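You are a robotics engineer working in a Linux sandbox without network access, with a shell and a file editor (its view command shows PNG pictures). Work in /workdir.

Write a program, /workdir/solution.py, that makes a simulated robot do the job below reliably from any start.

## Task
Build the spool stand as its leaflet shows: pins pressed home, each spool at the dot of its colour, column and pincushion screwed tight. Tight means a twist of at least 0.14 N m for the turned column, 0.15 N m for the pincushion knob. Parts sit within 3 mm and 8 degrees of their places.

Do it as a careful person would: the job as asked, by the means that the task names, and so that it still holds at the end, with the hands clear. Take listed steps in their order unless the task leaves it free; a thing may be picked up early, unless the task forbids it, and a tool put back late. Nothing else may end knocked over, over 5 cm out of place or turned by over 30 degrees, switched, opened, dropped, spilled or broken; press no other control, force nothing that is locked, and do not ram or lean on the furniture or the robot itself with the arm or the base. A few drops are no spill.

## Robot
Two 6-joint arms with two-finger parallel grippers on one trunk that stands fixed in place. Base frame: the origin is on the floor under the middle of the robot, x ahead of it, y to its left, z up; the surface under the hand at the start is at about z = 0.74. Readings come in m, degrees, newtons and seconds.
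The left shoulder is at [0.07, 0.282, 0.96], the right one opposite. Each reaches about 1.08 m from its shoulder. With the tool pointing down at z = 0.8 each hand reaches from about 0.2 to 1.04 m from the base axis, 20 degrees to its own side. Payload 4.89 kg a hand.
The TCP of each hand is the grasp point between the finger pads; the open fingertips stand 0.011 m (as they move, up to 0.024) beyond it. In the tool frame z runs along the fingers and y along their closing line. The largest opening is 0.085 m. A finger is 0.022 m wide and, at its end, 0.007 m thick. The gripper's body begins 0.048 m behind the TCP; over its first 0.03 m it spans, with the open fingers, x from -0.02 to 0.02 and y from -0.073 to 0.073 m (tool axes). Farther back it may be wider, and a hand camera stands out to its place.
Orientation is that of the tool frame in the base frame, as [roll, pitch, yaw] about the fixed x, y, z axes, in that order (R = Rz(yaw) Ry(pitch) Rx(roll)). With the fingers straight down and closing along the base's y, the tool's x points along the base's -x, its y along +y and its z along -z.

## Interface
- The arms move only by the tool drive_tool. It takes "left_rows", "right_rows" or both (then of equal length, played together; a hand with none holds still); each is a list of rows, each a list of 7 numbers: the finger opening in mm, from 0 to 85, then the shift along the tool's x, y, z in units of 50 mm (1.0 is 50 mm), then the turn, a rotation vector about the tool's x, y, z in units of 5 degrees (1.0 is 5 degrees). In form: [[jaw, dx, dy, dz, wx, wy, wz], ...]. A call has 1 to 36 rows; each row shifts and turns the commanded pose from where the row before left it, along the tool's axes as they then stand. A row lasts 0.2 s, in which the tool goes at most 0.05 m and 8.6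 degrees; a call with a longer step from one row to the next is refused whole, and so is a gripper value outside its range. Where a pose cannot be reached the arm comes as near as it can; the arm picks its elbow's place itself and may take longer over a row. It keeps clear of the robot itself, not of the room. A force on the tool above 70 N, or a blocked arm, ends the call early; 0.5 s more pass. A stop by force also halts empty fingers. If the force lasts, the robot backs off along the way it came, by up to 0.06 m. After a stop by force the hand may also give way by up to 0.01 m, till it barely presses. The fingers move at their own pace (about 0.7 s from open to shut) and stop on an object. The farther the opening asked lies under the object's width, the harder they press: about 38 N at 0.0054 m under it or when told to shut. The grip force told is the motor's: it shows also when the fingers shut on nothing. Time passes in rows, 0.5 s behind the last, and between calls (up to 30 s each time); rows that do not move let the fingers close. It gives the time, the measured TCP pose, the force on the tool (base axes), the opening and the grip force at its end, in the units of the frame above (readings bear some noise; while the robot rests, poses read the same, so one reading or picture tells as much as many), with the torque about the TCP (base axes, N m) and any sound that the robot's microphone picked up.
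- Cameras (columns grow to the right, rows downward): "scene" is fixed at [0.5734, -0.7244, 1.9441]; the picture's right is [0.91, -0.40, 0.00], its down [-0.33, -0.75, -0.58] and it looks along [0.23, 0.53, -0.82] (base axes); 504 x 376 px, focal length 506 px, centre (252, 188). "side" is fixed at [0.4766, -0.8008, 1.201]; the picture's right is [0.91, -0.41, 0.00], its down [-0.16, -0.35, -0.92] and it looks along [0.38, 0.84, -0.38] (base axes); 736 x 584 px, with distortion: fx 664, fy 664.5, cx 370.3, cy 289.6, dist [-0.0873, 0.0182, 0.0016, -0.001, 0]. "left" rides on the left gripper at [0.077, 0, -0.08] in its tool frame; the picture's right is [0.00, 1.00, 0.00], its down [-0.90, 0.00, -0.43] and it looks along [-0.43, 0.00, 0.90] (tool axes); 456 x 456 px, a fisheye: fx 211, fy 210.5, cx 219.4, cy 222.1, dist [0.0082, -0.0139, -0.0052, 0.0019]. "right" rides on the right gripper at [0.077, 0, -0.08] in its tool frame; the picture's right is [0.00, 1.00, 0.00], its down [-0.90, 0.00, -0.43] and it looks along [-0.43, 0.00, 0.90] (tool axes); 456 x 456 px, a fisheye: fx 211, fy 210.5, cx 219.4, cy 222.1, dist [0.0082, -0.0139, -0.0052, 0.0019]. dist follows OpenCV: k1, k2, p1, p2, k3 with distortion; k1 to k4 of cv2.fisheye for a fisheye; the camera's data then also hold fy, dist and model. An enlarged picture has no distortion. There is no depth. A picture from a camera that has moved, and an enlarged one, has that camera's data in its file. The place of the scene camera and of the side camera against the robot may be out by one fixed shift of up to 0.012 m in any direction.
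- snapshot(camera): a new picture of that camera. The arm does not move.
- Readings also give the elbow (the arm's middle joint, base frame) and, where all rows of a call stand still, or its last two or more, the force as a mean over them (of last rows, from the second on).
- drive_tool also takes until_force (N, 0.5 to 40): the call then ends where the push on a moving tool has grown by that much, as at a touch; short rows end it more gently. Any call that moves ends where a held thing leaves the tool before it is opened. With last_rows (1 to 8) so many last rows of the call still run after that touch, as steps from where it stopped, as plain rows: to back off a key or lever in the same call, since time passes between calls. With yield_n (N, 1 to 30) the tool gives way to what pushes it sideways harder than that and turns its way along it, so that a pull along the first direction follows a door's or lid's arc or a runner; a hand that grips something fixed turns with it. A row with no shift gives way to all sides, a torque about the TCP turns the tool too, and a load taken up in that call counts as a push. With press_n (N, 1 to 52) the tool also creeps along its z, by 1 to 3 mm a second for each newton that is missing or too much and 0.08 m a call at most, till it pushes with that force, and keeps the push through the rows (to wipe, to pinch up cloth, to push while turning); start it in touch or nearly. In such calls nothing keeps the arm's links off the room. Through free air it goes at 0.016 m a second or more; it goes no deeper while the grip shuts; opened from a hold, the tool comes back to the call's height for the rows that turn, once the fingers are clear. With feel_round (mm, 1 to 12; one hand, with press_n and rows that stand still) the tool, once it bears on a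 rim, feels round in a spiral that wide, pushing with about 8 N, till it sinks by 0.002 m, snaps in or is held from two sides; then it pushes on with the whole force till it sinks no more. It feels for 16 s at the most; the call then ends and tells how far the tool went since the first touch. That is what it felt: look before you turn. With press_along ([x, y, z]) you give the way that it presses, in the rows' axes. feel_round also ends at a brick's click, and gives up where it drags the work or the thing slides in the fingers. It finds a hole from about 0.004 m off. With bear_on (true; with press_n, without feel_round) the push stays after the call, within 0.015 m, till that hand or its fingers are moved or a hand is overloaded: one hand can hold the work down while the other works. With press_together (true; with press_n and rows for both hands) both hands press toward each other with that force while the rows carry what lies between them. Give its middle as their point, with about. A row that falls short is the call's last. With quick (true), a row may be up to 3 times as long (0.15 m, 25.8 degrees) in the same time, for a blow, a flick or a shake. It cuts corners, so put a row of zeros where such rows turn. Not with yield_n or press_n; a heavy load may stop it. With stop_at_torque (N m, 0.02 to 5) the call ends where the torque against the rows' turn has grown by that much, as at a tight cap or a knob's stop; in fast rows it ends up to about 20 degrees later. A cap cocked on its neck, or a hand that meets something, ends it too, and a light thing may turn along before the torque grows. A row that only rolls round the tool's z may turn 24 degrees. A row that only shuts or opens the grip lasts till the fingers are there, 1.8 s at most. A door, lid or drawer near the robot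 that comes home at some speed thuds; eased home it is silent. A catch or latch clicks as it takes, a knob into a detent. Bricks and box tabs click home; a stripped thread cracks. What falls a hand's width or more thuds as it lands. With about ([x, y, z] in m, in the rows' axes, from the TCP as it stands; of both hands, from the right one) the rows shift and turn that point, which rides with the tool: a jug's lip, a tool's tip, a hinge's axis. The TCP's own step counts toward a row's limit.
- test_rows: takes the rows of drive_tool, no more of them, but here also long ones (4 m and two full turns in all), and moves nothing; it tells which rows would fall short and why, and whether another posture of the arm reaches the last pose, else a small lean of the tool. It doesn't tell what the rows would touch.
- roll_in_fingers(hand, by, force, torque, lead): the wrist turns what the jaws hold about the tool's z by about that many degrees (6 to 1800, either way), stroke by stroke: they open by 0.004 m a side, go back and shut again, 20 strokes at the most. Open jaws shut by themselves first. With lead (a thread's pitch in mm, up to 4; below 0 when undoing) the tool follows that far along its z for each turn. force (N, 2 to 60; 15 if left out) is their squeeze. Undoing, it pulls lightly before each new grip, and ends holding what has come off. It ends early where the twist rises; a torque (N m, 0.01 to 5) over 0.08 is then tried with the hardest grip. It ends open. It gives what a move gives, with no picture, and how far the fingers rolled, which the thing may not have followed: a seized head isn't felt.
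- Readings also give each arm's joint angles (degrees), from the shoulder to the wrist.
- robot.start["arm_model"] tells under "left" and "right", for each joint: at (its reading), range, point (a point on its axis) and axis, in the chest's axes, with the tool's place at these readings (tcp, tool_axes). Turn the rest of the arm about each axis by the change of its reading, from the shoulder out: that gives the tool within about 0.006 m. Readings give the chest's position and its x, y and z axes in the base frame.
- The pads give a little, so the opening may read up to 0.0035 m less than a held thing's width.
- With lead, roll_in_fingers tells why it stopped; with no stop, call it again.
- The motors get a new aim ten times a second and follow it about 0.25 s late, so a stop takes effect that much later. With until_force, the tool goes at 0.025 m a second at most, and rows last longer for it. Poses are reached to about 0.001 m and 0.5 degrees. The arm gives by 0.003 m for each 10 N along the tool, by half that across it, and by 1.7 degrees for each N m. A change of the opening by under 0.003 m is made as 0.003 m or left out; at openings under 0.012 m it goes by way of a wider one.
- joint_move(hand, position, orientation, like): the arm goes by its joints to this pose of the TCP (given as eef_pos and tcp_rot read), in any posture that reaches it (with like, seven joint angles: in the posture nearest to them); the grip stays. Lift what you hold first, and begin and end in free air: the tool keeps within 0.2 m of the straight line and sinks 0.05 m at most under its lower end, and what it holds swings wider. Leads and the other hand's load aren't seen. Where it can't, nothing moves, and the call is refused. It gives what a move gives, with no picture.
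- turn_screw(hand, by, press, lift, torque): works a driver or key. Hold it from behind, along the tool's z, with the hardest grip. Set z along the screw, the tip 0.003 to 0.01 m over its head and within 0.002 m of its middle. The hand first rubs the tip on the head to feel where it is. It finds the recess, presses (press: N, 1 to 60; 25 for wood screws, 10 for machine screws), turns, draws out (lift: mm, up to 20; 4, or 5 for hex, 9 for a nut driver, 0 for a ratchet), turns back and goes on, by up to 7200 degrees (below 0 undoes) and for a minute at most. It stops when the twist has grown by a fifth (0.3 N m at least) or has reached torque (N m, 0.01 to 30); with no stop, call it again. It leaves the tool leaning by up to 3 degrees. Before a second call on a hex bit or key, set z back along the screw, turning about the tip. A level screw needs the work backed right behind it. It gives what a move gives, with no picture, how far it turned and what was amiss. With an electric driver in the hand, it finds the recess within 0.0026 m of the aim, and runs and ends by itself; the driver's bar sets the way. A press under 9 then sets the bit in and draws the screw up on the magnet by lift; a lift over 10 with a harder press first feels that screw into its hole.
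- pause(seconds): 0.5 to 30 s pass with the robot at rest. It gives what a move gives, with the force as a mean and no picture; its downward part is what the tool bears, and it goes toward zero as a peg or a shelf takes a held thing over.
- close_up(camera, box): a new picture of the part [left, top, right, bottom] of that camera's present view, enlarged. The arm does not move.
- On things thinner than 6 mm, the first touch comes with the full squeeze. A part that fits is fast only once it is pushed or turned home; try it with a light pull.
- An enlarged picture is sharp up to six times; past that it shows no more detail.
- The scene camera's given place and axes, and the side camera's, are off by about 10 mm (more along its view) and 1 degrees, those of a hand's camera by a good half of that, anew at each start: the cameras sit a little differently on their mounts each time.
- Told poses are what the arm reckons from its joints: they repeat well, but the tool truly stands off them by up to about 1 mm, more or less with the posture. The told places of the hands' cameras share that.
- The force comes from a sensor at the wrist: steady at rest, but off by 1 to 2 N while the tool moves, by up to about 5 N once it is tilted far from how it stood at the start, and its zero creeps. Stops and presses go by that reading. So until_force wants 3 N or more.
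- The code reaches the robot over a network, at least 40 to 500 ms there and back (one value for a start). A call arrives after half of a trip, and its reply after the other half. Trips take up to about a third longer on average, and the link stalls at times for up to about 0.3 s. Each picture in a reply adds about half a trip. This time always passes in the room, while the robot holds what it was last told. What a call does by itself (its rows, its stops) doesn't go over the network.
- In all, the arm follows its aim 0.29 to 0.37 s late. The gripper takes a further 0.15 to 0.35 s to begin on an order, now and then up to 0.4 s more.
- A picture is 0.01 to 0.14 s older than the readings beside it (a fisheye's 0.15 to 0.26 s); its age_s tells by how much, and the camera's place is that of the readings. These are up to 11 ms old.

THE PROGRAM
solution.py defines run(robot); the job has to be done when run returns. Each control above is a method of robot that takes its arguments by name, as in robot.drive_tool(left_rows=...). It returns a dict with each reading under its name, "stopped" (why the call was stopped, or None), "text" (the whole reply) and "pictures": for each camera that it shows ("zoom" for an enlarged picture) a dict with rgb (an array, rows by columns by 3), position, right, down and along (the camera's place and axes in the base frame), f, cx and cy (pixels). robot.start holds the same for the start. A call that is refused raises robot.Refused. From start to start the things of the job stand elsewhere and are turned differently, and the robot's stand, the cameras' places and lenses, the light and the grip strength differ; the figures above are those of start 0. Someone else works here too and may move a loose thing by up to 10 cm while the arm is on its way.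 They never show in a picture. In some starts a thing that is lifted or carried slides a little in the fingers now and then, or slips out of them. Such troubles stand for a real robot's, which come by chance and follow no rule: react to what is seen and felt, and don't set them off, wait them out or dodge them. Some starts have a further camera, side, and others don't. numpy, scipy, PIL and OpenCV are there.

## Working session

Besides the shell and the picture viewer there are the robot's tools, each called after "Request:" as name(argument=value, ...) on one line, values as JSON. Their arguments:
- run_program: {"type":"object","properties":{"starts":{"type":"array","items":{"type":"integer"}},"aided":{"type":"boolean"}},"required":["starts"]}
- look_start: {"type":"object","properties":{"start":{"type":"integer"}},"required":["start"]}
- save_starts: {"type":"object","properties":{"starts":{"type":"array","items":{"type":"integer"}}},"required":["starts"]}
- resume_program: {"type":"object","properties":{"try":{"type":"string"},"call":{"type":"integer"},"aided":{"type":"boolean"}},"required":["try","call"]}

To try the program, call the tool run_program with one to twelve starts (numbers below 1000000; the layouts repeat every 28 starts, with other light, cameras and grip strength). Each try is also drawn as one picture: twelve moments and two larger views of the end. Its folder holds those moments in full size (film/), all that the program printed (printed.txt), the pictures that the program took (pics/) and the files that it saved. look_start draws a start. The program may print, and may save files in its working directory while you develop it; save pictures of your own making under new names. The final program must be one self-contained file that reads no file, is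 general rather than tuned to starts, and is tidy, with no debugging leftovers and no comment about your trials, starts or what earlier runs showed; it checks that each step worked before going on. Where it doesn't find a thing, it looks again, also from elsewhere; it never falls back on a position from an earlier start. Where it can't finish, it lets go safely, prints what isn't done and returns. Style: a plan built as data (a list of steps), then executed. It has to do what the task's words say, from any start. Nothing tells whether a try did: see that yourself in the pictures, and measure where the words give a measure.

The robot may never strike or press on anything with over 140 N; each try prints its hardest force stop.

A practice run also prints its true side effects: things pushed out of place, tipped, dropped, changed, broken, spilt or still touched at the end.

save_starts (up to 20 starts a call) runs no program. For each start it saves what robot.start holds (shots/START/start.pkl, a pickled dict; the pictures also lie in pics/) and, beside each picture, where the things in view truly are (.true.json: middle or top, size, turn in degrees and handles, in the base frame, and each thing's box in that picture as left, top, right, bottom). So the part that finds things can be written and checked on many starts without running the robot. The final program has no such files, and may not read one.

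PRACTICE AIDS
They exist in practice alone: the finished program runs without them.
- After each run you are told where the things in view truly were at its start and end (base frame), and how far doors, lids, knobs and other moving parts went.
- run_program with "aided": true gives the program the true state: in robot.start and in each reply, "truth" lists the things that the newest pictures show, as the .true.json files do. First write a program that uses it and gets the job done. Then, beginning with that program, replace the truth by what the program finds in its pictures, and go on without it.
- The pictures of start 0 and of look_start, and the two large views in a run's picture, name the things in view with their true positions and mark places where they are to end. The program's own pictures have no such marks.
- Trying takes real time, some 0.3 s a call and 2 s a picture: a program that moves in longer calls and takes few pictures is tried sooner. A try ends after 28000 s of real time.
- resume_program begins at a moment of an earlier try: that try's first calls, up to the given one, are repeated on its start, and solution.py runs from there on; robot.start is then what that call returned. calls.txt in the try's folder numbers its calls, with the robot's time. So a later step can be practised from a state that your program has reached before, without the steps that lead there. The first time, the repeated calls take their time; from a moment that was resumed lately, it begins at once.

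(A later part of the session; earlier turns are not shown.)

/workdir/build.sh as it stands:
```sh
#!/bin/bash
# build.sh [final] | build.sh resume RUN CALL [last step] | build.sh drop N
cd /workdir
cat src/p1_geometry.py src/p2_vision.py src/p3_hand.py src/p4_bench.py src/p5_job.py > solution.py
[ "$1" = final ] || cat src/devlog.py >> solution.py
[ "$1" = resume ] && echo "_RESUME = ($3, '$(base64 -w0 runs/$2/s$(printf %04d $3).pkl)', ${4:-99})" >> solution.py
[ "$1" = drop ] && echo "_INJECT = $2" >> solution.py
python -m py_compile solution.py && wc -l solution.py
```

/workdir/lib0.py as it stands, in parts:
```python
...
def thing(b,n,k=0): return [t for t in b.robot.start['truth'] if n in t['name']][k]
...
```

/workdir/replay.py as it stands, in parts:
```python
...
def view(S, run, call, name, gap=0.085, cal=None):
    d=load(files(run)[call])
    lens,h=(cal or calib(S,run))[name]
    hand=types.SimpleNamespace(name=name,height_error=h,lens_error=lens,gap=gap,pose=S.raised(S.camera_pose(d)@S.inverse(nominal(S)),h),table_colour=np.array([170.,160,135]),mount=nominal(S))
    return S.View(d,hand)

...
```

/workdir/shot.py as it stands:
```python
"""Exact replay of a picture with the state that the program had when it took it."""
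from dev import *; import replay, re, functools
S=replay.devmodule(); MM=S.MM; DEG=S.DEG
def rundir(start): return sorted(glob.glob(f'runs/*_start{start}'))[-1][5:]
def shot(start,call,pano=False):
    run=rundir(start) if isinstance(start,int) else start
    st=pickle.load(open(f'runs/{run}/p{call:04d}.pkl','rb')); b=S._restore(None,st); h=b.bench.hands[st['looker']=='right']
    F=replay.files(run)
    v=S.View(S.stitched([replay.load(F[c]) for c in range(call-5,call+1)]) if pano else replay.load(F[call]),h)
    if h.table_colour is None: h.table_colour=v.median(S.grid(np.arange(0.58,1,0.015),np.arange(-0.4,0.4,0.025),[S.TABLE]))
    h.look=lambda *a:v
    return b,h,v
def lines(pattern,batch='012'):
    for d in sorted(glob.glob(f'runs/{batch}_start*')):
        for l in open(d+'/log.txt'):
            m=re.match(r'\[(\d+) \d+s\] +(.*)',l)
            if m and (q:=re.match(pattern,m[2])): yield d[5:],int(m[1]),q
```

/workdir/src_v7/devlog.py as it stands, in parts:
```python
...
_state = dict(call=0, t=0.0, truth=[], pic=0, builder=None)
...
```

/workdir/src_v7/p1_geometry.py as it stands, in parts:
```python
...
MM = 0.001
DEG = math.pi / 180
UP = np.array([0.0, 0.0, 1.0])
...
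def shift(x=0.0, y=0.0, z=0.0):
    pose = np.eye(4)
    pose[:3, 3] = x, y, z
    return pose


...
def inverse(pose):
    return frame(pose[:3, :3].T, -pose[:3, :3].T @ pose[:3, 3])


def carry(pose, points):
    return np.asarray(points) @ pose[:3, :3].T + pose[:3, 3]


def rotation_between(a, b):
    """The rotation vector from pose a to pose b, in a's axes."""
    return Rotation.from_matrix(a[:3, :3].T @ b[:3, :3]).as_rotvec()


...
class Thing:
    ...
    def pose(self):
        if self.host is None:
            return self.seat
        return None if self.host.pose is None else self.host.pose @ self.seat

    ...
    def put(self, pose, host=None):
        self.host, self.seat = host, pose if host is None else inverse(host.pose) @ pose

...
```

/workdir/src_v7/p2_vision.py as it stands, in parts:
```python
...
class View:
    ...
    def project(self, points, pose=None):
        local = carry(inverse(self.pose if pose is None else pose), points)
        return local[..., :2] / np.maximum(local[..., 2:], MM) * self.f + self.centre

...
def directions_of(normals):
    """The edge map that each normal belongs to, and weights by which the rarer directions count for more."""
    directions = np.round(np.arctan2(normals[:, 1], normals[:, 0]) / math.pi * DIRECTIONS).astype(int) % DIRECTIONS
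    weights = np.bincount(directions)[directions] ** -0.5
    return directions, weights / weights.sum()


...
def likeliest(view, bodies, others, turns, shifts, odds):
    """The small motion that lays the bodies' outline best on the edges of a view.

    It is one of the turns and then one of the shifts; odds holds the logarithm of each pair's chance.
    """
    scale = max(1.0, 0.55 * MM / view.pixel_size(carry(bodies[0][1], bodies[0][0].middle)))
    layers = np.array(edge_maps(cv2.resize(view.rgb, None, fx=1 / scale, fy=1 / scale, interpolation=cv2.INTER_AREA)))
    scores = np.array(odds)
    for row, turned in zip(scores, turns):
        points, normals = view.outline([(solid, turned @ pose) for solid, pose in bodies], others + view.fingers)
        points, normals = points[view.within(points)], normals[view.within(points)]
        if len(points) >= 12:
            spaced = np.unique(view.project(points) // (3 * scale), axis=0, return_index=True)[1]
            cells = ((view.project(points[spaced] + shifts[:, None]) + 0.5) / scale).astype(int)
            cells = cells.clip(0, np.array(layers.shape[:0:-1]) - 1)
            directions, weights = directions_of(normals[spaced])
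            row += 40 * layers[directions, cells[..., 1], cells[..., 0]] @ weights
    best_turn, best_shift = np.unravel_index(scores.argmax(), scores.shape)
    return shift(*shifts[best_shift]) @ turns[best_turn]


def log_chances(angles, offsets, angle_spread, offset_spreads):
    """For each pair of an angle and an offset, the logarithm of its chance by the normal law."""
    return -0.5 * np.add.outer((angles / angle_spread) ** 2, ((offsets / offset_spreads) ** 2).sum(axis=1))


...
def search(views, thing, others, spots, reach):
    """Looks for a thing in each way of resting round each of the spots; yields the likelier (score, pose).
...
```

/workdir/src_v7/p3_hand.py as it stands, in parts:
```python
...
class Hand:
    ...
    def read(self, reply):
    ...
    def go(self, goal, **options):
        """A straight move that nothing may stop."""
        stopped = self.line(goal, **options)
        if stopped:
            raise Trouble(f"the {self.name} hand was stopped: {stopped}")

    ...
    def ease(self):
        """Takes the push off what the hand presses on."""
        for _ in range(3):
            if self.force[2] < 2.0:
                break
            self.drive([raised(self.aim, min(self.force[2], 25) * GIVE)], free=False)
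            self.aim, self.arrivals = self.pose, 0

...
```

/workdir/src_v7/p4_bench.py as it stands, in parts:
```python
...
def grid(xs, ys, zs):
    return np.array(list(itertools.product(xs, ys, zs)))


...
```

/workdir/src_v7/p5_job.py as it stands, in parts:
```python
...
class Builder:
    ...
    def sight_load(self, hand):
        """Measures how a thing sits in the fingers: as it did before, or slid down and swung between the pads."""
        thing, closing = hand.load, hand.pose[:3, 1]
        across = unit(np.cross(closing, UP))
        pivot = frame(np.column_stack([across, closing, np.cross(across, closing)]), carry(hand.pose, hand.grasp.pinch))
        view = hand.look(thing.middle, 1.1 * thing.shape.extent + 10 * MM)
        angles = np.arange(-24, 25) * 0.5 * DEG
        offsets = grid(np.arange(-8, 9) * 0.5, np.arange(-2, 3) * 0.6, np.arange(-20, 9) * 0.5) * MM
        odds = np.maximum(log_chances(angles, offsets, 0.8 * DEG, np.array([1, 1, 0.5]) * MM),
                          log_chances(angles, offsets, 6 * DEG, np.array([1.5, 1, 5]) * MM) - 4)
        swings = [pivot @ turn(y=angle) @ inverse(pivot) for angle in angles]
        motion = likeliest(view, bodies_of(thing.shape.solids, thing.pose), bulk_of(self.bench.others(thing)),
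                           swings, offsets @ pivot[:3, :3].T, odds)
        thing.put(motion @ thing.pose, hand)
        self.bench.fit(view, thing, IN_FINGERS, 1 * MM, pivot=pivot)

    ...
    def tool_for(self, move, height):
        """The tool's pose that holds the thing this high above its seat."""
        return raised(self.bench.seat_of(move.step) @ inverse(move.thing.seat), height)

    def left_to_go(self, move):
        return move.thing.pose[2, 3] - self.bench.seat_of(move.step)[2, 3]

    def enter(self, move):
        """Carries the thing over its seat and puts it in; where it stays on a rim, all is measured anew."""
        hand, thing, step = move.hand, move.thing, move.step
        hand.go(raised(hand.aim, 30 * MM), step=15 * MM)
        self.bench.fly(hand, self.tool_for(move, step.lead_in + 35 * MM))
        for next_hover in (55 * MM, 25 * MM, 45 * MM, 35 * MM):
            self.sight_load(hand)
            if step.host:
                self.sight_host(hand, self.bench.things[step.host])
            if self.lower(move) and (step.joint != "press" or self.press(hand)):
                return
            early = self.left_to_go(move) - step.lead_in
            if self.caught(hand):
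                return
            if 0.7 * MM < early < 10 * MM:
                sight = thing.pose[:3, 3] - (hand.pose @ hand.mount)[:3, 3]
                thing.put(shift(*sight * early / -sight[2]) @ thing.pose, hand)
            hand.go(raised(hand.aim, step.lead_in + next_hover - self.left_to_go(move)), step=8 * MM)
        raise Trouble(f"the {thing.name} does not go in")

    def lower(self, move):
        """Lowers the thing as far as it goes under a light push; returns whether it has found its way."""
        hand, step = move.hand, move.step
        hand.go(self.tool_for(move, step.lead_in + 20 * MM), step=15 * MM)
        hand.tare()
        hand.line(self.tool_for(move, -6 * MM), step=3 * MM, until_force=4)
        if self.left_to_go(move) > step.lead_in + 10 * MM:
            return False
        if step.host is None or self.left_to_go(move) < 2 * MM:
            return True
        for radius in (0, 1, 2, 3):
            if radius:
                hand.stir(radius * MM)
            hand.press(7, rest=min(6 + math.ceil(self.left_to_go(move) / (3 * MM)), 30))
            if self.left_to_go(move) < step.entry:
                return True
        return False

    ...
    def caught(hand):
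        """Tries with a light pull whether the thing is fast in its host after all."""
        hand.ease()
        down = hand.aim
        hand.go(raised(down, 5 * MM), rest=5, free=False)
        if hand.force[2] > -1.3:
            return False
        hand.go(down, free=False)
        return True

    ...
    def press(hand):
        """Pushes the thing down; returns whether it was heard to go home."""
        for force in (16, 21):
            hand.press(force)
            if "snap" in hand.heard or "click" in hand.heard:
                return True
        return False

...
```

View /workdir/tmp/m.jpg

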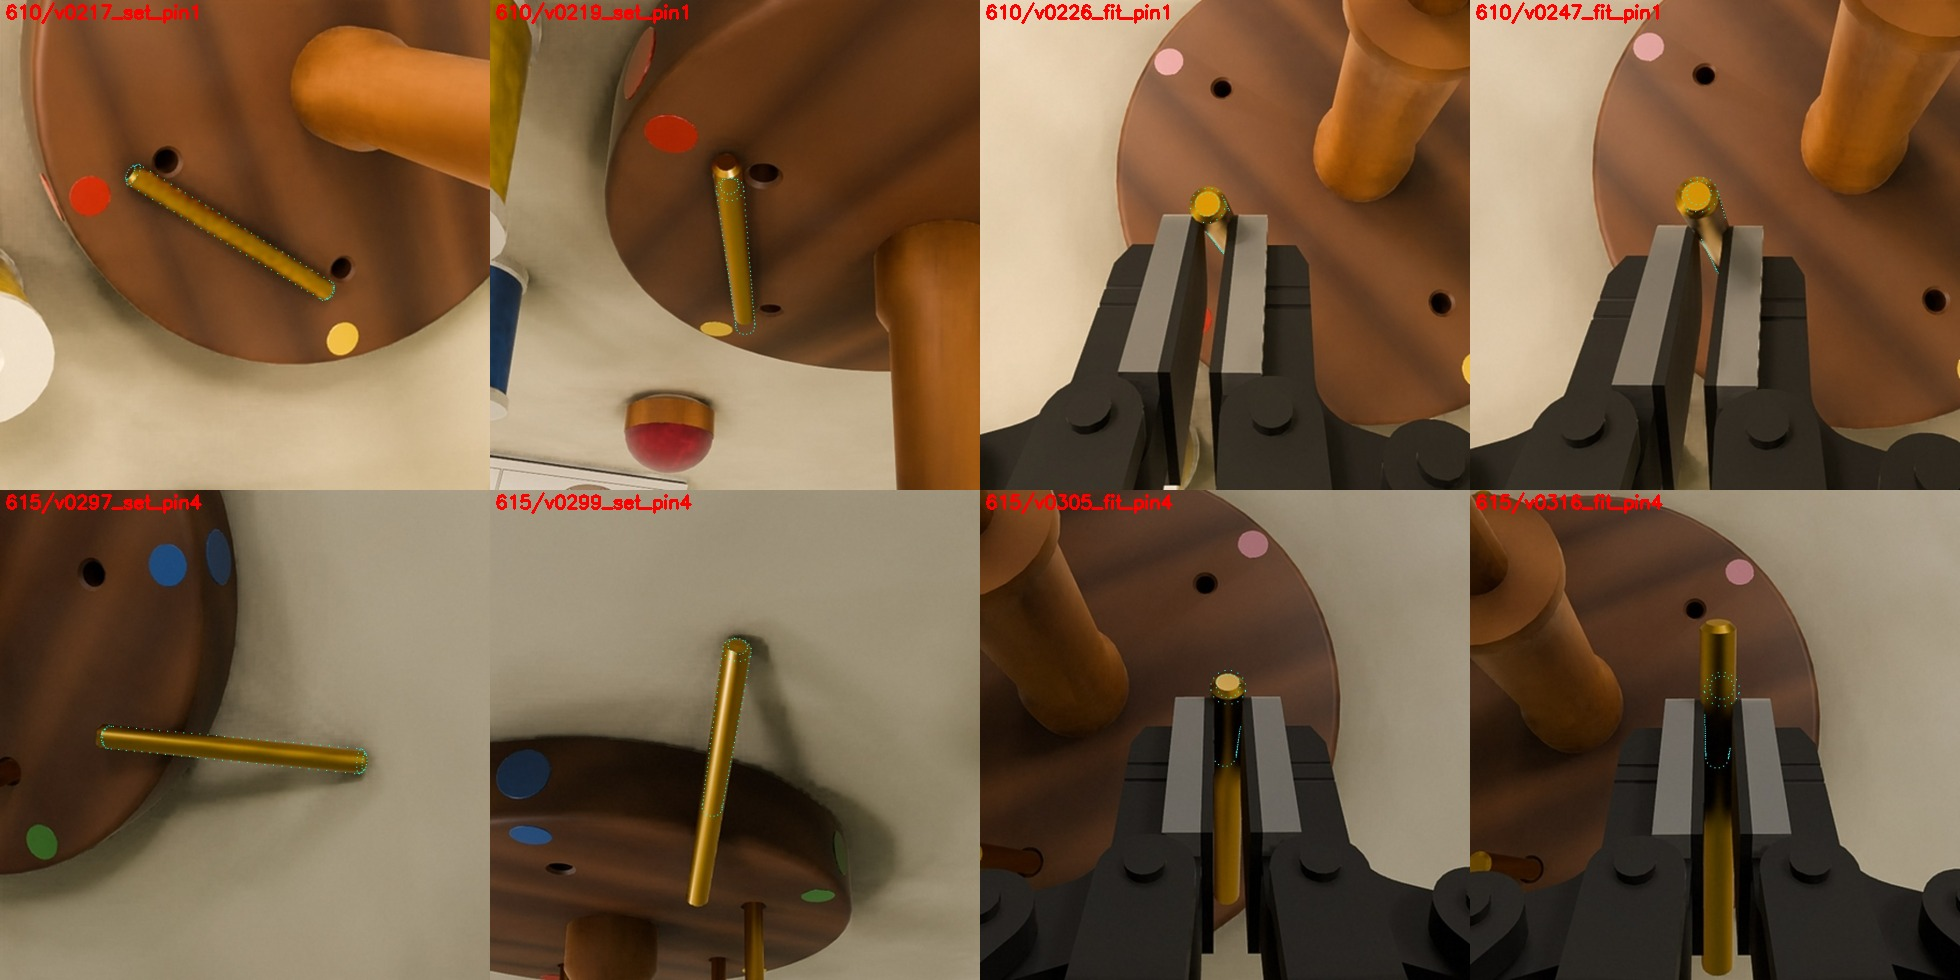

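```bash
cd /workdir && W=170 ./lg 019_start606 240 262 | grep -v recognise | head -30; W=170 ./lg 019_start608 193 240 | grep -v recognise | head -70; grep -h "in hand" runs/019_start*/log.txt runs/025_start*/log.txt | python -c "
import sys,re,numpy as np,collections
o=collections.defaultdict(list)
for l in sys.stdin:
    m=re.search(r'fit (.*) in hand share (\S+) ',l); o[re.sub(r' \d|\w+ (?=spool)','',m[1])].append(float(m[2]))
for k,x in o.items(): print(k,len(x),np.percentile(x,[0,2,5,10,25,50,100]).round(2))
"
```

```text
[240 610s] fit base share 0.84 moved [-0.2 -0. 0.1] turned [ 0. 0. -0.] at [700.7 60.4 751.9] 
[241 610s] fit pin 3 share 0.88 moved [ 0.2 0.1 -0.2] turned [0.1 0.2 0. ] at [649. 75. 784.8] 
[241 610s] STEP pin 4
[241 610s] take pin 4 left slant -15 for press [670.9 15.5 749.9]
[243 616s] fit rack share 0.69 moved [0.5 0.2 0.1] turned [ 0. 0. -0.] at [754.7 310.7 752.5] 
[244 618s] l n3 [746.8 272.1 882.7] roll -75.6 F [ 0.6 -0. -0.3] Tz -0.05 gap 24.1 
[245 622s] l n17 {until_force: 5} [746.6 272.3 812.7] roll -75.6 F [ 0.3 -0.1 0. ] Tz -0.02 gap 24.1 
[246 624s] l n1 [746.6 272.3 812.7] roll -75.6 F [ 0.3 -0.2 0.1] Tz -0.01 gap 5.9 
[247 626s] l n5 [746.1 272.1 842.8] roll -75.6 F [ 0.5 -0. -0.5] Tz -0.05 gap 5.9 
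[249 631s] fit pin 4 in hand share 0.41 moved [ 0.3 -0. -0.1] turned [-0. 1. -0.] at [670.7 15.2 834.6] 
[250 631s] fit base share 0.88 moved [ 0.5 -0.1 0.2] turned [ 0. 0. -0.] at [701.2 60.4 752.1] 
[251 634s] l n3 [671.1 14.1 855.1] roll 52.8 F [0.2 0.7 5.3] Tz -0.01 gap 5.9 
[252 635s] l n3 [671. 14. 855.1] roll 52.8 F [0.2 0.9 6. ] Tz -0.01 gap 5.9 
[253 636s] l n17 {until_force: 4} [671.1 13.6 855.1] roll 52.8 F [-0.1 -0.1 0.1] Tz 0.01 gap 5.9 STOP3 force
[253 636s] left 37.8
[254 638s] l n6 [670.5 14.6 860.2] roll 52.8 F [-0.5 0. -0.6] Tz -0.02 gap 5.9 
[255 640s] l n3 [670.5 14.5 854.7] roll 52.8 F [-0. 0.4 0.1] Tz -0.01 gap 5.9 
[255 640s] caught True [-0.2 -0.5 -5.8]
[255 640s] release pin 4 at [671.4 15.5 750.1]
[256 641s] l n1 [670.5 14.5 854.7] roll 52.8 F [0. 0.5 0.1] Tz -0.01 gap 24.1 
[258 643s] fit base share 0.91 moved [-0. -0.1 0.3] turned [0. 0. 0.] at [701.2 60.3 752.4] 
[259 643s] fit pin 4 share 0.23 moved [0. 0. 0.] turned [0. 0. 0.] at [671.4 15.4 785.4] 
[260 646s] l n4 [671.2 14.1 955.3] roll 52.8 F [-0.2 0.1 -0.7] Tz 0.0 gap 24.1 
[261 646s] fit base share 0.90 moved [-0.2 -0.1 0.2] turned [ 0. 0. -0.] at [701. 60.2 752.6] 
[262 646s] fit pin 4 share 0.29 moved [0. 0. 0.] turned [0. 0. 0.] at [671.2 15.3 785.6] 
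[262 646s] TROUBLE the pin 4 is not on its seat
[262 646s] PREPARE
[193 500s] l n5 [810.1 356.2 841.6] roll 62.1 F [ 0.6 0. -0.7] Tz 0.05 gap 6.0 
[195 508s] fit pin 2 in hand share 0.97 moved [ 0.1 -0.1 0.1] turned [ 0.2 -0.4 -0. ] at [692.8 121.8 833. ] 
[196 508s] fit base share 0.80 moved [0.2 0.1 0. ] turned [ 0. 0. -0.] at [639.4 130.7 751.9] 
[197 512s] l n3 [692.8 121.4 849.2] roll -148.5 F [ 0.3 0.3 -0.1] Tz 0.01 gap 6.0 
[198 513s] l n3 [692.8 121.4 849.2] roll -148.5 F [0.1 0.4 0.1] Tz 0.01 gap 6.0 
[199 515s] l n16 {until_force: 4} [692.8 121.6 840.8] roll -148.5 F [1.5 0.2 0. ] Tz -0.01 gap 6.0 STOP5 force
[199 515s] left 25.2
[200 517s] l n6 [692.7 121.2 845.9] roll -148.5 F [ 0.5 0.2 -0.5] Tz -0.01 gap 6.0 
[200 517s] caught False [ 0.4 -0.2 -0.5]
[200 517s] left 30.3
[202 519s] fit pin 2 in hand share 0.62 moved [ 4.1 -0. 9.3] turned [ 0. 2.5 -0.1] at [694.7 122.2 844.3] 
[203 519s] fit base share 0.80 moved [-0.1 -0.3 -0. ] turned [0. 0. 0.] at [639.2 130.4 751.9] 
[204 523s] l n4 [692.1 121.2 859.4] roll -149.3 F [ 0.5 0.3 -0.1] Tz 0.0 gap 6.0 
[205 524s] l n3 [692. 121.1 859.5] roll -149.3 F [0.5 0.4 0. ] Tz 0.01 gap 6.0 
[206 526s] l n16 {until_force: 4} [691.8 121. 845.4] roll -149.3 F [-0.1 -0.6 1.1] Tz -0.01 gap 6.0 STOP7 force
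[206 526s] left 19.7
[207 530s] l n13 {press_n: 7.01} [692. 121. 845.4] roll -149.4 F [-0.5 -0. 6.6] Tz -0.01 gap 6.0 
[207 530s] left 19.7
[208 534s] l n14 {press_n: 4.01} [692.4 121.1 845.5] roll -149.5 F [-0.1 0.1 2.6] Tz 0.0 gap 6.0 
[208 534s] left 19.8
[209 537s] l n13 {press_n: 7.01} [692.4 121.2 845.4] roll -149.5 F [-0.1 0.4 6.6] Tz 0.0 gap 6.0 
[209 537s] left 19.7
[210 541s] l n14 {press_n: 4.01} [692.4 121.4 845.2] roll -149.5 F [ 0.6 -0.5 2.7] Tz -0.05 gap 6.0 
[210 541s] left 19.5
[211 544s] l n13 {press_n: 7.01} [692.3 121.8 845.1] roll -149.5 F [0. 0.1 6.6] Tz -0.01 gap 6.0 
[211 544s] left 19.4
[212 548s] l n14 {press_n: 4.01} [692.4 121.4 844.8] roll -149.4 F [0.9 0.4 3.1] Tz -0.02 gap 6.0 
[212 548s] left 19.1
[213 552s] l n13 {press_n: 7.01} [692.3 121.9 844.8] roll -149.5 F [0.2 0.1 6.4] Tz 0.0 gap 6.0 
[213 552s] left 19.1
[214 553s] l n3 [692.2 121.4 844.8] roll -149.4 F [0.4 0.2 0.2] Tz 0.02 gap 6.0 
[215 555s] l n6 [692.3 121.4 849.8] roll -149.4 F [ 0.7 0. -0.6] Tz -0.04 gap 6.0 
[215 555s] caught False [ 0.1 -0.4 -0.6]
[215 555s] left 19.0
[216 557s] l n5 [691.7 121.4 870.5] roll -149.4 F [ 0.3 0. -0.3] Tz -0.04 gap 6.0 
[217 557s] fit pin 2 in hand share 0.88 moved [-2. -0. 0.] turned [ 0. 0.9 -0. ] at [686.4 119.6 825.2] 
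[218 557s] fit base share 0.80 moved [-0. 0.5 0. ] turned [ 0. 0. -0.1] at [639.2 130.8 751.9] 
[219 560s] l n3 [698.1 124.3 864.4] roll -150.0 F [ 0.6 0.1 -0.1] Tz 0.01 gap 6.0 
[220 562s] l n3 [698. 124.2 864.4] roll -150.0 F [ 0.4 0.1 -0.1] Tz -0.01 gap 6.0 
[221 565s] l n16 {until_force: 4} [698.7 123.7 838.8] roll -149.9 F [ 1.3 0.4 -1.6] Tz -0.01 gap 6.0 STOP11 force
[221 565s] left 8.6
[222 568s] l n9 {press_n: 6.93} [699.1 123.7 835.9] roll -150.0 F [-0.3 0.2 4.3] Tz -0.02 gap 6.0 
[222 568s] left 5.7
[223 570s] l n8 {press_n: 15.93} [699.4 123.6 829.1] roll -149.9 F [ 0.1 0.3 10.6] Tz 0.0 gap 6.0 {heard: snap}
[223 570s] release pin 2 at [692.3 121.8 749.9]
[224 572s] l n3 [698.9 123.9 828.7] roll -150.0 F [ 1.4 -0. 3. ] Tz 0.0 gap 6.0 
[225 573s] l n3 [699. 123.9 828.7] roll -149.9 F [0.9 0. 0.6] Tz 0.0 gap 6.0 
[226 575s] l n1 [699. 123.9 829.9] roll -149.9 F [ 0.6 0.1 -0.3] Tz -0.02 gap 24.0 
[228 577s] fit base share 0.79 moved [ 0.1 -0. 0. ] turned [ 0. 0. -0.] at [639.3 130.8 752. ] 
[229 577s] fit pin 2 share 0.90 moved [-0.5 -0.3 -0.4] turned [ 0.3 -0.8 0. ] at [692. 121.5 784.6] 
[229 577s] STEP pin 3
[229 577s] take pin 3 left slant -15 for press [664.4 178.5 750. ]
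[231 587s] fit rack share 0.86 moved [-0.1 0.3 -0.1] turned [0. 0. 0.] at [808. 396.8 752.7] 
[232 590s] l n3 [807. 394.2 880.7] roll 58.4 F [ 0.7 -0.4 -0. ] Tz 0.05 gap 24.0 
[233 594s] l n16 {until_force: 5} [808. 395. 811.2] roll 58.9 F [ 0.9 -0.5 0.4] Tz 0.08 gap 24.0 
[234 595s] l n1 [807.9 395. 811.3] roll 59.0 F [ 0.8 -0.3 0.5] Tz 0.08 gap 6.0 
[235 597s] l n5 [807.5 395.2 841. ] roll 59.0 F [ 0.5 -0.1 -0.7] Tz 0.04 gap 6.0 
[237 603s] fit pin 3 in hand share 0.70 moved [ 0.5 -0.1 0.1] turned [-0.1 0.1 0. ] at [665. 179.2 833.2] 
[238 603s] fit base share 0.84 moved [ 0.2 -0.2 -0.1] turned [0. 0. 0.] at [639.5 130.6 751.8] 
[239 607s] l n3 [664.3 179.7 849.4] roll -83.2 F [ 0.5 0.1 -0.1] Tz -0.01 gap 6.0 
[240 608s] l n3 [664.3 179.7 849.4] roll -83.2 F [0.2 0.1 0.1] Tz -0.01 gap 6.0 
spool 127 [0.63 0.74 0.79 0.83 0.86 0.89 0.96]
column 57 [0.46 0.57 0.65 0.76 0.8  0.84 0.98]
pin 130 [0.34 0.46 0.61 0.67 0.75 0.82 1.  ]
deck 28 [0.58 0.67 0.75 0.76 0.79 0.81 0.88]
knob 35 [0.66 0.69 0.7  0.77 0.82 0.87 0.98]
bobbin 50 [0.74 0.87 0.88 0.9  0.92 0.95 0.99]
thimble 24 [0.91 0.93 0.96 0.96 0.98 0.98 1.  ]
```

```bash
cd /workdir && export OMP_NUM_THREADS=1 && python - <<'E'
p='src/p5_job.py'; s=open(p).read()
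def rep(old,new):
    global s
    assert s.count(old)==1,old; s=s.replace(old,new)
rep('''        angles = np.arange(-24, 25) * 0.5 * DEG
        offsets = grid(np.arange(-8, 9) * 0.5, np.arange(-2, 3) * 0.6, np.arange(-20, 9) * 0.5) * MM
''','''        angles = np.arange(-45, 46) * 0.7 * DEG
        offsets = grid(np.arange(-8, 9) * 0.5, np.arange(-2, 3) * 0.6, np.arange(-40, 21) * 0.7) * MM
''')
rep('''log_chances(angles, offsets, 6 * DEG, np.array([1.5, 1, 5]) * MM) - 4)''','''log_chances(angles, offsets, 12 * DEG, np.array([1.5, 1, 14]) * MM) - 4.5)''')
open(p,'w').write(s)
E
./build.sh; cat > t_load.py <<'E'
from shot import *
cases=[(r,c,q) for bt in sys.argv[2:] for r,c,q in lines(r'fit (.*?) in hand share (\S+) moved \[(.*?)\] turned \[(.*?)\] at \[(.*?)\] ?(?:truth-est \[(.*?)\])?',bt)]
A=lambda s:np.array(s.split(),float)
k=int(sys.argv[1]); T=[]
for run,call,q in cases[k::2]:
    b,h,v=shot(run,call); t=h.load; old=t.pose; t0=time.time(); b.sight_load(h); T.append(time.time()-t0)
    d=h.pose[:3,:3].T@(t.middle-S.carry(old,t.shape.middle))*1000; w=h.pose[:3,:3].T@old[:3,:3]@S.rotation_between(old,t.pose)/DEG
    if np.abs(d-A(q[3])).max()>.8 or np.abs(w-A(q[4])).max()>1.5: print(run,call,q[1],'old',q[2],q[3],'|',q[4],' new',round(S._state['share'],2),d.round(1),w.round(1),q[6] or '',flush=True)
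print('done',len(T),np.mean(T))
E
(timeout 3000 python t_load.py 0 025 019 > tmp/l0.txt 2>&1 &  timeout 3000 python t_load.py 1 025 019 > tmp/l1.txt 2>&1; wait); cat tmp/l0.txt tmp/l1.txt | sort
```

```text
1996 solution.py
                                                                                                                            ^^^^^^^^
                                                                                                                            ^^^^^^^^
    if np.abs(d-A(q[3])).max()>.8 or np.abs(w-A(q[4])).max()>1.5: print(run,call,q[1],'old',q[2],q[3],'|',q[4],' new',round(S._state['share'],2),d.round(1),w.round(1),q[6] or '',flush=True)
    if np.abs(d-A(q[3])).max()>.8 or np.abs(w-A(q[4])).max()>1.5: print(run,call,q[1],'old',q[2],q[3],'|',q[4],' new',round(S._state['share'],2),d.round(1),w.round(1),q[6] or '',flush=True)
  File "/workdir/t_load.py", line 8, in <module>
  File "/workdir/t_load.py", line 8, in <module>
AttributeError: module 'S' has no attribute '_state'
AttributeError: module 'S' has no attribute '_state'
Traceback (most recent call last):
Traceback (most recent call last):
```

```bash
cd /workdir && export OMP_NUM_THREADS=1 && python - <<'E'
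s=open('t_load.py').read()
s=s.replace("k=int(sys.argv[1])","share=[0]; _r=S.refine\ndef rf(*a,**k):\n    r=_r(*a,**k); share[0]=r[1]; return r\nS.refine=rf\nk=int(sys.argv[1])").replace("S._state['share']","share[0]")
open('t_load.py','w').write(s)
E
(timeout 3000 python t_load.py 0 025 019 > tmp/l0.txt 2>&1 &  timeout 3000 python t_load.py 1 025 019 > tmp/l1.txt 2>&1; wait); cat tmp/l0.txt tmp/l1.txt | sort
```

```text
Still running in the background as job /tmp/bash_jobs.1000/f338fbea4af0 (pid 13629).
```

```bash
cd /workdir; ls /tmp/bash_jobs.1000/f338fbea4af0; cat tmp/l0.txt tmp/l1.txt | sort; pgrep -af t_load
```

```text
pid
rc
stderr
stdout
waiter
019_start525 200 pin 2 old 0.75 -0.5 -0.  -1.  | -0.   1.8  0.   new 0.92 [-0.2 -0.   0.1] [-0.1  0.3  0. ] 
019_start606 249 pin 4 old 0.41  0.3 -0.  -0.1 | -0.  1. -0.  new 0.44 [ 8.4  0.6 15.9] [-0.  13.3  0. ] 
019_start606 291 pin 4 old 0.74 -3.1 -0.3 -3.2 |  0.6 -3.2  0.3  new 0.76 [ -4.1  -0.3 -10.6] [-0.1  7.2 -0.4] 
019_start607 225 pin 2 old 0.58  0.5 -0.1 -0.7 | -0.1  1.4  0.1  new 0.64 [ 0.7 -0.1  0.7] [-0.2  0.2  0.1] 
019_start607 266 pin 4 old 0.69  0.6 -0.2 -0.2 | -0.1  1.3  0.1  new 0.86 [ 1.2 -0.1  0.5] [-0.  -0.5 -0. ] 
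019_start608 175 pin 1 old 0.71 -0.  -0.  -0.7 |  0.1  1.3 -0.1  new 0.83 [ 0.7 -0.1 -0.1] [-0.1 -0.6 -0. ] 
019_start608 202 pin 2 old 0.62  4.1 -0.   9.3 |  0.   2.5 -0.1  new 0.67 [ 2.7 -0.  11.4] [ 0.   3.5 -0.1] 
019_start608 257 pin 4 old 0.83  1.3 -0.2  0.4 |  0.1 -0.5 -0.1  new 0.67 [-0.8 -0.1  0.1] [ 0.4 -0.7 -0. ] 
019_start609 250 pin 4 old 0.92  0.6 -0.3 -0.1 | -0.1 -0.3  0.1  new 0.9 [ 1.1 -0.3 -0.9] [-0.1 -0.8  0.1] 
025_start610 237 pin 1 old 0.63  1.2 -0.2  1.2 | 0.4 0.2 0.   new 0.42 [ 2.1 -0.   1.1] [-0.   0.7  0. ] 
025_start610 247 pin 1 old 0.50  1.6 -0.  -3.1 |  0.2 -4.3 -0.6  new 0.38 [ 8.2  0.6 -6. ] [ 0.   2.8 -0. ] 
025_start611 272 pin 5 old 0.67  0.2 -0.  -0.6 |  0.1  1.3 -0.1  new 0.85 [ 0.3 -0.1  0.8] [ 0.1  0.2 -0.1] 
025_start611 360 pink spool old 0.63  0.1 -0.1  0.2 |  0.3 -0.4 -0.   new 0.73 [ 0.9 -0.2 -0.7] [ 0.2  0.1 -0.1] 
025_start612 68 column old 0.61  1.6 -0.3  0.2 |  0.3  2.4 -0.1  new 0.6 [ 0.2 -0.4 -0.7] [ 0.1 -0.   0.2] 
025_start614 219 pin 2 old 0.68 4.7 0.3 1.7 | -0.   9.8  0.6  new 0.91 [ 3.7  0.  17.9] [-0.   0.8  0.1] 
025_start614 226 pin 2 old 0.67 -0.1 -0.1  0.  | -0.1  0.5  0.1  new 0.95 [ 1.4 -0.1 12.2] [  0.6 -10.9   0.6] 
025_start615 305 pin 4 old 0.36  0.7  0.  -0.  |  0. -0. -0.  new 0.7 [-9.2  0.6 -4.2] [  1.  -20.3  -1.8] 
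025_start615 316 pin 4 old 0.34  0.   0.6 -0.  |  0.  0. -0.  new 0.52 [-3.5 -0.5 11. ] [-1.8 14.7  1.1] 
025_start618 399 knob old 0.66 -1.5 -0.8 -4.  | -0.1 -3.   0.1  new 0.63 [-1.  -0.9 -4.9] [ 0.1 -2.8  0.2] 
025_start620 157 pin 1 old 0.71 0.  0.1 1.2 | -0.2 -0.1  0.2  new 0.51 [-0.2  0.1 -0.1] [-0.4  1.2  0.3] 
025_start620 218 pin 4 old 0.62  0.2 -0.1 -0.6 | -0.2  1.2  0.1  new 0.59 [-1.  -0.2  0.3] [-0.   0.5  0.1] 
025_start621 212 pin 4 old 0.74 3.3 0.  8.9 |  0.  1. -0.  new 0.64 [4.  0.  7.6] [-0.   0.6  0. ] 
done 225 5.1730691401163735
done 226 5.199378494667796
```

```bash
cd /workdir && export OMP_NUM_THREADS=1 && python - <<'E'
p='src/p5_job.py'; s=open(p).read()
def rep(old,new):
    global s
    assert s.count(old)==1,old; s=s.replace(old,new)
rep('''        angles = np.arange(-45, 46) * 0.7 * DEG
        offsets = grid(np.arange(-8, 9) * 0.5, np.arange(-2, 3) * 0.6, np.arange(-40, 21) * 0.7) * MM
''','''        ticks = 14 * np.sinh(np.arange(-43, 44) / 28)
        angles, offsets = ticks * DEG, grid(ticks[abs(ticks) < 4.2], np.arange(-2, 3) * 0.6, ticks[ticks < 14]) * MM
''')
rep('''            if self.lower(move) and (step.joint != "press" or self.press(hand)):
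                return
            early = self.left_to_go(move) - step.lead_in
            if self.caught(hand):
                return
            if 0.7 * MM < early < 10 * MM:
                sight = thing.pose[:3, 3] - (hand.pose @ hand.mount)[:3, 3]
                thing.put(shift(*sight * early / -sight[2]) @ thing.pose, hand)
''','''            entered = self.lower(move)
            if entered and (step.joint != "press" or self.press(hand)):
                return
            hand.ease()
            early = self.left_to_go(move) - step.lead_in
            if entered and self.caught(hand):
                return
            if entered or 0.7 * MM < early < 10 * MM:
                doubtful = UP if entered else (hand.pose @ hand.mount)[:3, 3] - thing.pose[:3, 3]
                thing.put(shift(*-early * doubtful / doubtful[2]) @ thing.pose, hand)
''')
rep('''        hand.ease()
        down = hand.aim
''','''        down = hand.aim
''')
rep('''        hand.go(self.tool_for(move, step.lead_in + 20 * MM), step=15 * MM)
''','''        hand.go(self.tool_for(move, step.lead_in + 30 * MM), step=15 * MM)
''')
open(p,'w').write(s)
p='src/p2_vision.py'; s=open(p).read()
rep('''            cells = ((view.project(points[spaced] + shifts[:, None]) + 0.5) / scale).astype(int)
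            cells = cells.clip(0, np.array(layers.shape[:0:-1]) - 1)
            directions, weights = directions_of(normals[spaced])
            row += 40 * layers[directions, cells[..., 1], cells[..., 0]] @ weights
''','''            *aside, depth = np.float32(carry(inverse(view.pose), points[spaced]).T[:, None]) + moves
            x, y = (((side * view.f / depth + float(centre + 0.5)) / scale).clip(0, size - 1).astype(np.int32)
                    for side, centre, size in zip(aside, view.centre, layers.shape[:0:-1]))
            directions, weights = directions_of(normals[spaced])
            row += 40 * layers[directions, y, x] @ weights
''')
rep('''    scores = np.array(odds)
''','''    scores, moves = np.array(odds), np.float32(shifts @ view.pose[:3, :3]).T[..., None]
''')
open(p,'w').write(s)
E
./build.sh; cat > t_prof.py <<'E'
from shot import *
import cProfile,pstats
for run,call in (('025_start614',219),('025_start610',512),('025_start618',399),('025_start611',360)):
    b,h,v=shot(run,call); t=h.load; old=t.pose; t0=time.time(); b.sight_load(h); print(t.name,round(time.time()-t0,2),(h.pose[:3,:3].T@(t.middle-S.carry(old,t.shape.middle))*1000).round(1),type(v.f))
b,h,v=shot('025_start610',512)
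cProfile.run('b.sight_load(h)','tmp/prof'); pstats.Stats('tmp/prof').sort_stats('tottime').print_stats(6)
E
python t_prof.py | cut -c1-150
```

```text
1998 solution.py
pin 2 1.71 [ 3.6  0.1 15.9] <class 'float'>
deck 8.29 [0.1 0.2 0.7] <class 'float'>
knob 2.74 [-0.9 -0.9 -5.2] <class 'float'>
pink spool 3.76 [ 0.1 -0.1  0.2] <class 'float'>
Sun Dec 27 02:21:12 2026    tmp/prof

         448882 function calls (448794 primitive calls) in 7.523 seconds

   Ordered by: internal time
   List reduced from 181 to 6 due to restriction <6>

   ncalls  tottime  percall  cumtime  percall filename:lineno(function)
        1    3.427    3.427    7.400    7.400 all.py:704(likeliest)
      261    2.055    0.008    2.918    0.011 all.py:718(<genexpr>)
     6794    0.401    0.000    0.401    0.000 {method 'astype' of 'numpy.ndarray' objects}
      103    0.246    0.002    0.625    0.006 all.py:522(unhidden)
    15177    0.153    0.000    0.153    0.000 {method 'reduce' of 'numpy.ufunc' objects}
```

```bash
cd /workdir; ls; wc -l src/*.py; ./build.sh && wc -l solution.py && awk 'length>120' solution.py | wc -l; diff -r src src_v7 | head -200
```

```text
__pycache__
all.py
ba0.py
build.sh
data.py
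dev.py
exp.py
fit0.py
lg
lib0.py
meas.py
meas2.py
mk.py
mont.py
pics
rect.py
replay.py
runs
shot.py
shots
solution.py
src
src_v2
src_v3
src_v4
src_v5
src_v6
src_v7
start0
t_24.py
t_al.py
t_arms.py
t_cal.py
t_close.py
t_col.py
t_col2.py
t_col3.py
t_colhead.py
t_colours.py
t_det.py
t_drag.py
t_dry.py
t_find.py
t_fing.py
t_hand.py
t_hand2.py
t_hov.py
t_hover.py
t_k.py
t_kin.py
t_knob.py
t_lay.py
t_leaf.py
t_leaf2.py
t_left.py
t_load.py
t_look.py
t_lost.py
t_mc.py
t_mc2.py
t_mock.py
t_mount.py
t_neck.py
t_ov.py
t_p527.py
t_pano.py
t_park.py
t_pin.py
t_pin2.py
t_pinsc.py
t_pinsc2.py
t_prof.py
t_reach.py
t_reach2.py
t_rim.py
t_shape.py
t_shape_col.py
t_share.py
t_sight.py
t_st.py
t_swing.py
t_swing2.py
t_syn.py
t_synview.py
t_th.py
t_th2.py
t_twist.py
t_v3.py
t_v3b.py
t_wall.py
t_wide.py
t_x.py
tmp
truthlib.py
vis0.py
   142 src/devlog.py
   476 src/p1_geometry.py
   342 src/p2_vision.py
   211 src/p3_hand.py
   230 src/p4_bench.py
   597 src/p5_job.py
  1998 total
1998 solution.py
1998 solution.py
18
diff -r src/p2_vision.py src_v7/p2_vision.py
235c235
<     scores, moves = np.array(odds), np.float32(shifts @ view.pose[:3, :3]).T[..., None]
---
>     scores = np.array(odds)
241,243c241,242
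<             *aside, depth = np.float32(carry(inverse(view.pose), points[spaced]).T[:, None]) + moves
<             x, y = (((side * view.f / depth + float(centre + 0.5)) / scale).clip(0, size - 1).astype(np.int32)
<                     for side, centre, size in zip(aside, view.centre, layers.shape[:0:-1]))
---
>             cells = ((view.project(points[spaced] + shifts[:, None]) + 0.5) / scale).astype(int)
>             cells = cells.clip(0, np.array(layers.shape[:0:-1]) - 1)
245c244
<             row += 40 * layers[directions, y, x] @ weights
---
>             row += 40 * layers[directions, cells[..., 1], cells[..., 0]] @ weights
diff -r src/p5_job.py src_v7/p5_job.py
391,392c391,392
<         ticks = 14 * np.sinh(np.arange(-43, 44) / 28)
<         angles, offsets = ticks * DEG, grid(ticks[abs(ticks) < 4.2], np.arange(-2, 3) * 0.6, ticks[ticks < 14]) * MM
---
>         angles = np.arange(-24, 25) * 0.5 * DEG
>         offsets = grid(np.arange(-8, 9) * 0.5, np.arange(-2, 3) * 0.6, np.arange(-20, 9) * 0.5) * MM
394c394
<                           log_chances(angles, offsets, 12 * DEG, np.array([1.5, 1, 14]) * MM) - 4.5)
---
>                           log_chances(angles, offsets, 6 * DEG, np.array([1.5, 1, 5]) * MM) - 4)
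447,448c447
<             entered = self.lower(move)
<             if entered and (step.joint != "press" or self.press(hand)):
---
>             if self.lower(move) and (step.joint != "press" or self.press(hand)):
450d448
<             hand.ease()
452c450
<             if entered and self.caught(hand):
---
>             if self.caught(hand):
454,456c452,454
<             if entered or 0.7 * MM < early < 10 * MM:
<                 doubtful = UP if entered else (hand.pose @ hand.mount)[:3, 3] - thing.pose[:3, 3]
<                 thing.put(shift(*-early * doubtful / doubtful[2]) @ thing.pose, hand)
---
>             if 0.7 * MM < early < 10 * MM:
>                 sight = thing.pose[:3, 3] - (hand.pose @ hand.mount)[:3, 3]
>                 thing.put(shift(*sight * early / -sight[2]) @ thing.pose, hand)
463c461
<         hand.go(self.tool_for(move, step.lead_in + 30 * MM), step=15 * MM)
---
>         hand.go(self.tool_for(move, step.lead_in + 20 * MM), step=15 * MM)
480a479
>         hand.ease()
```

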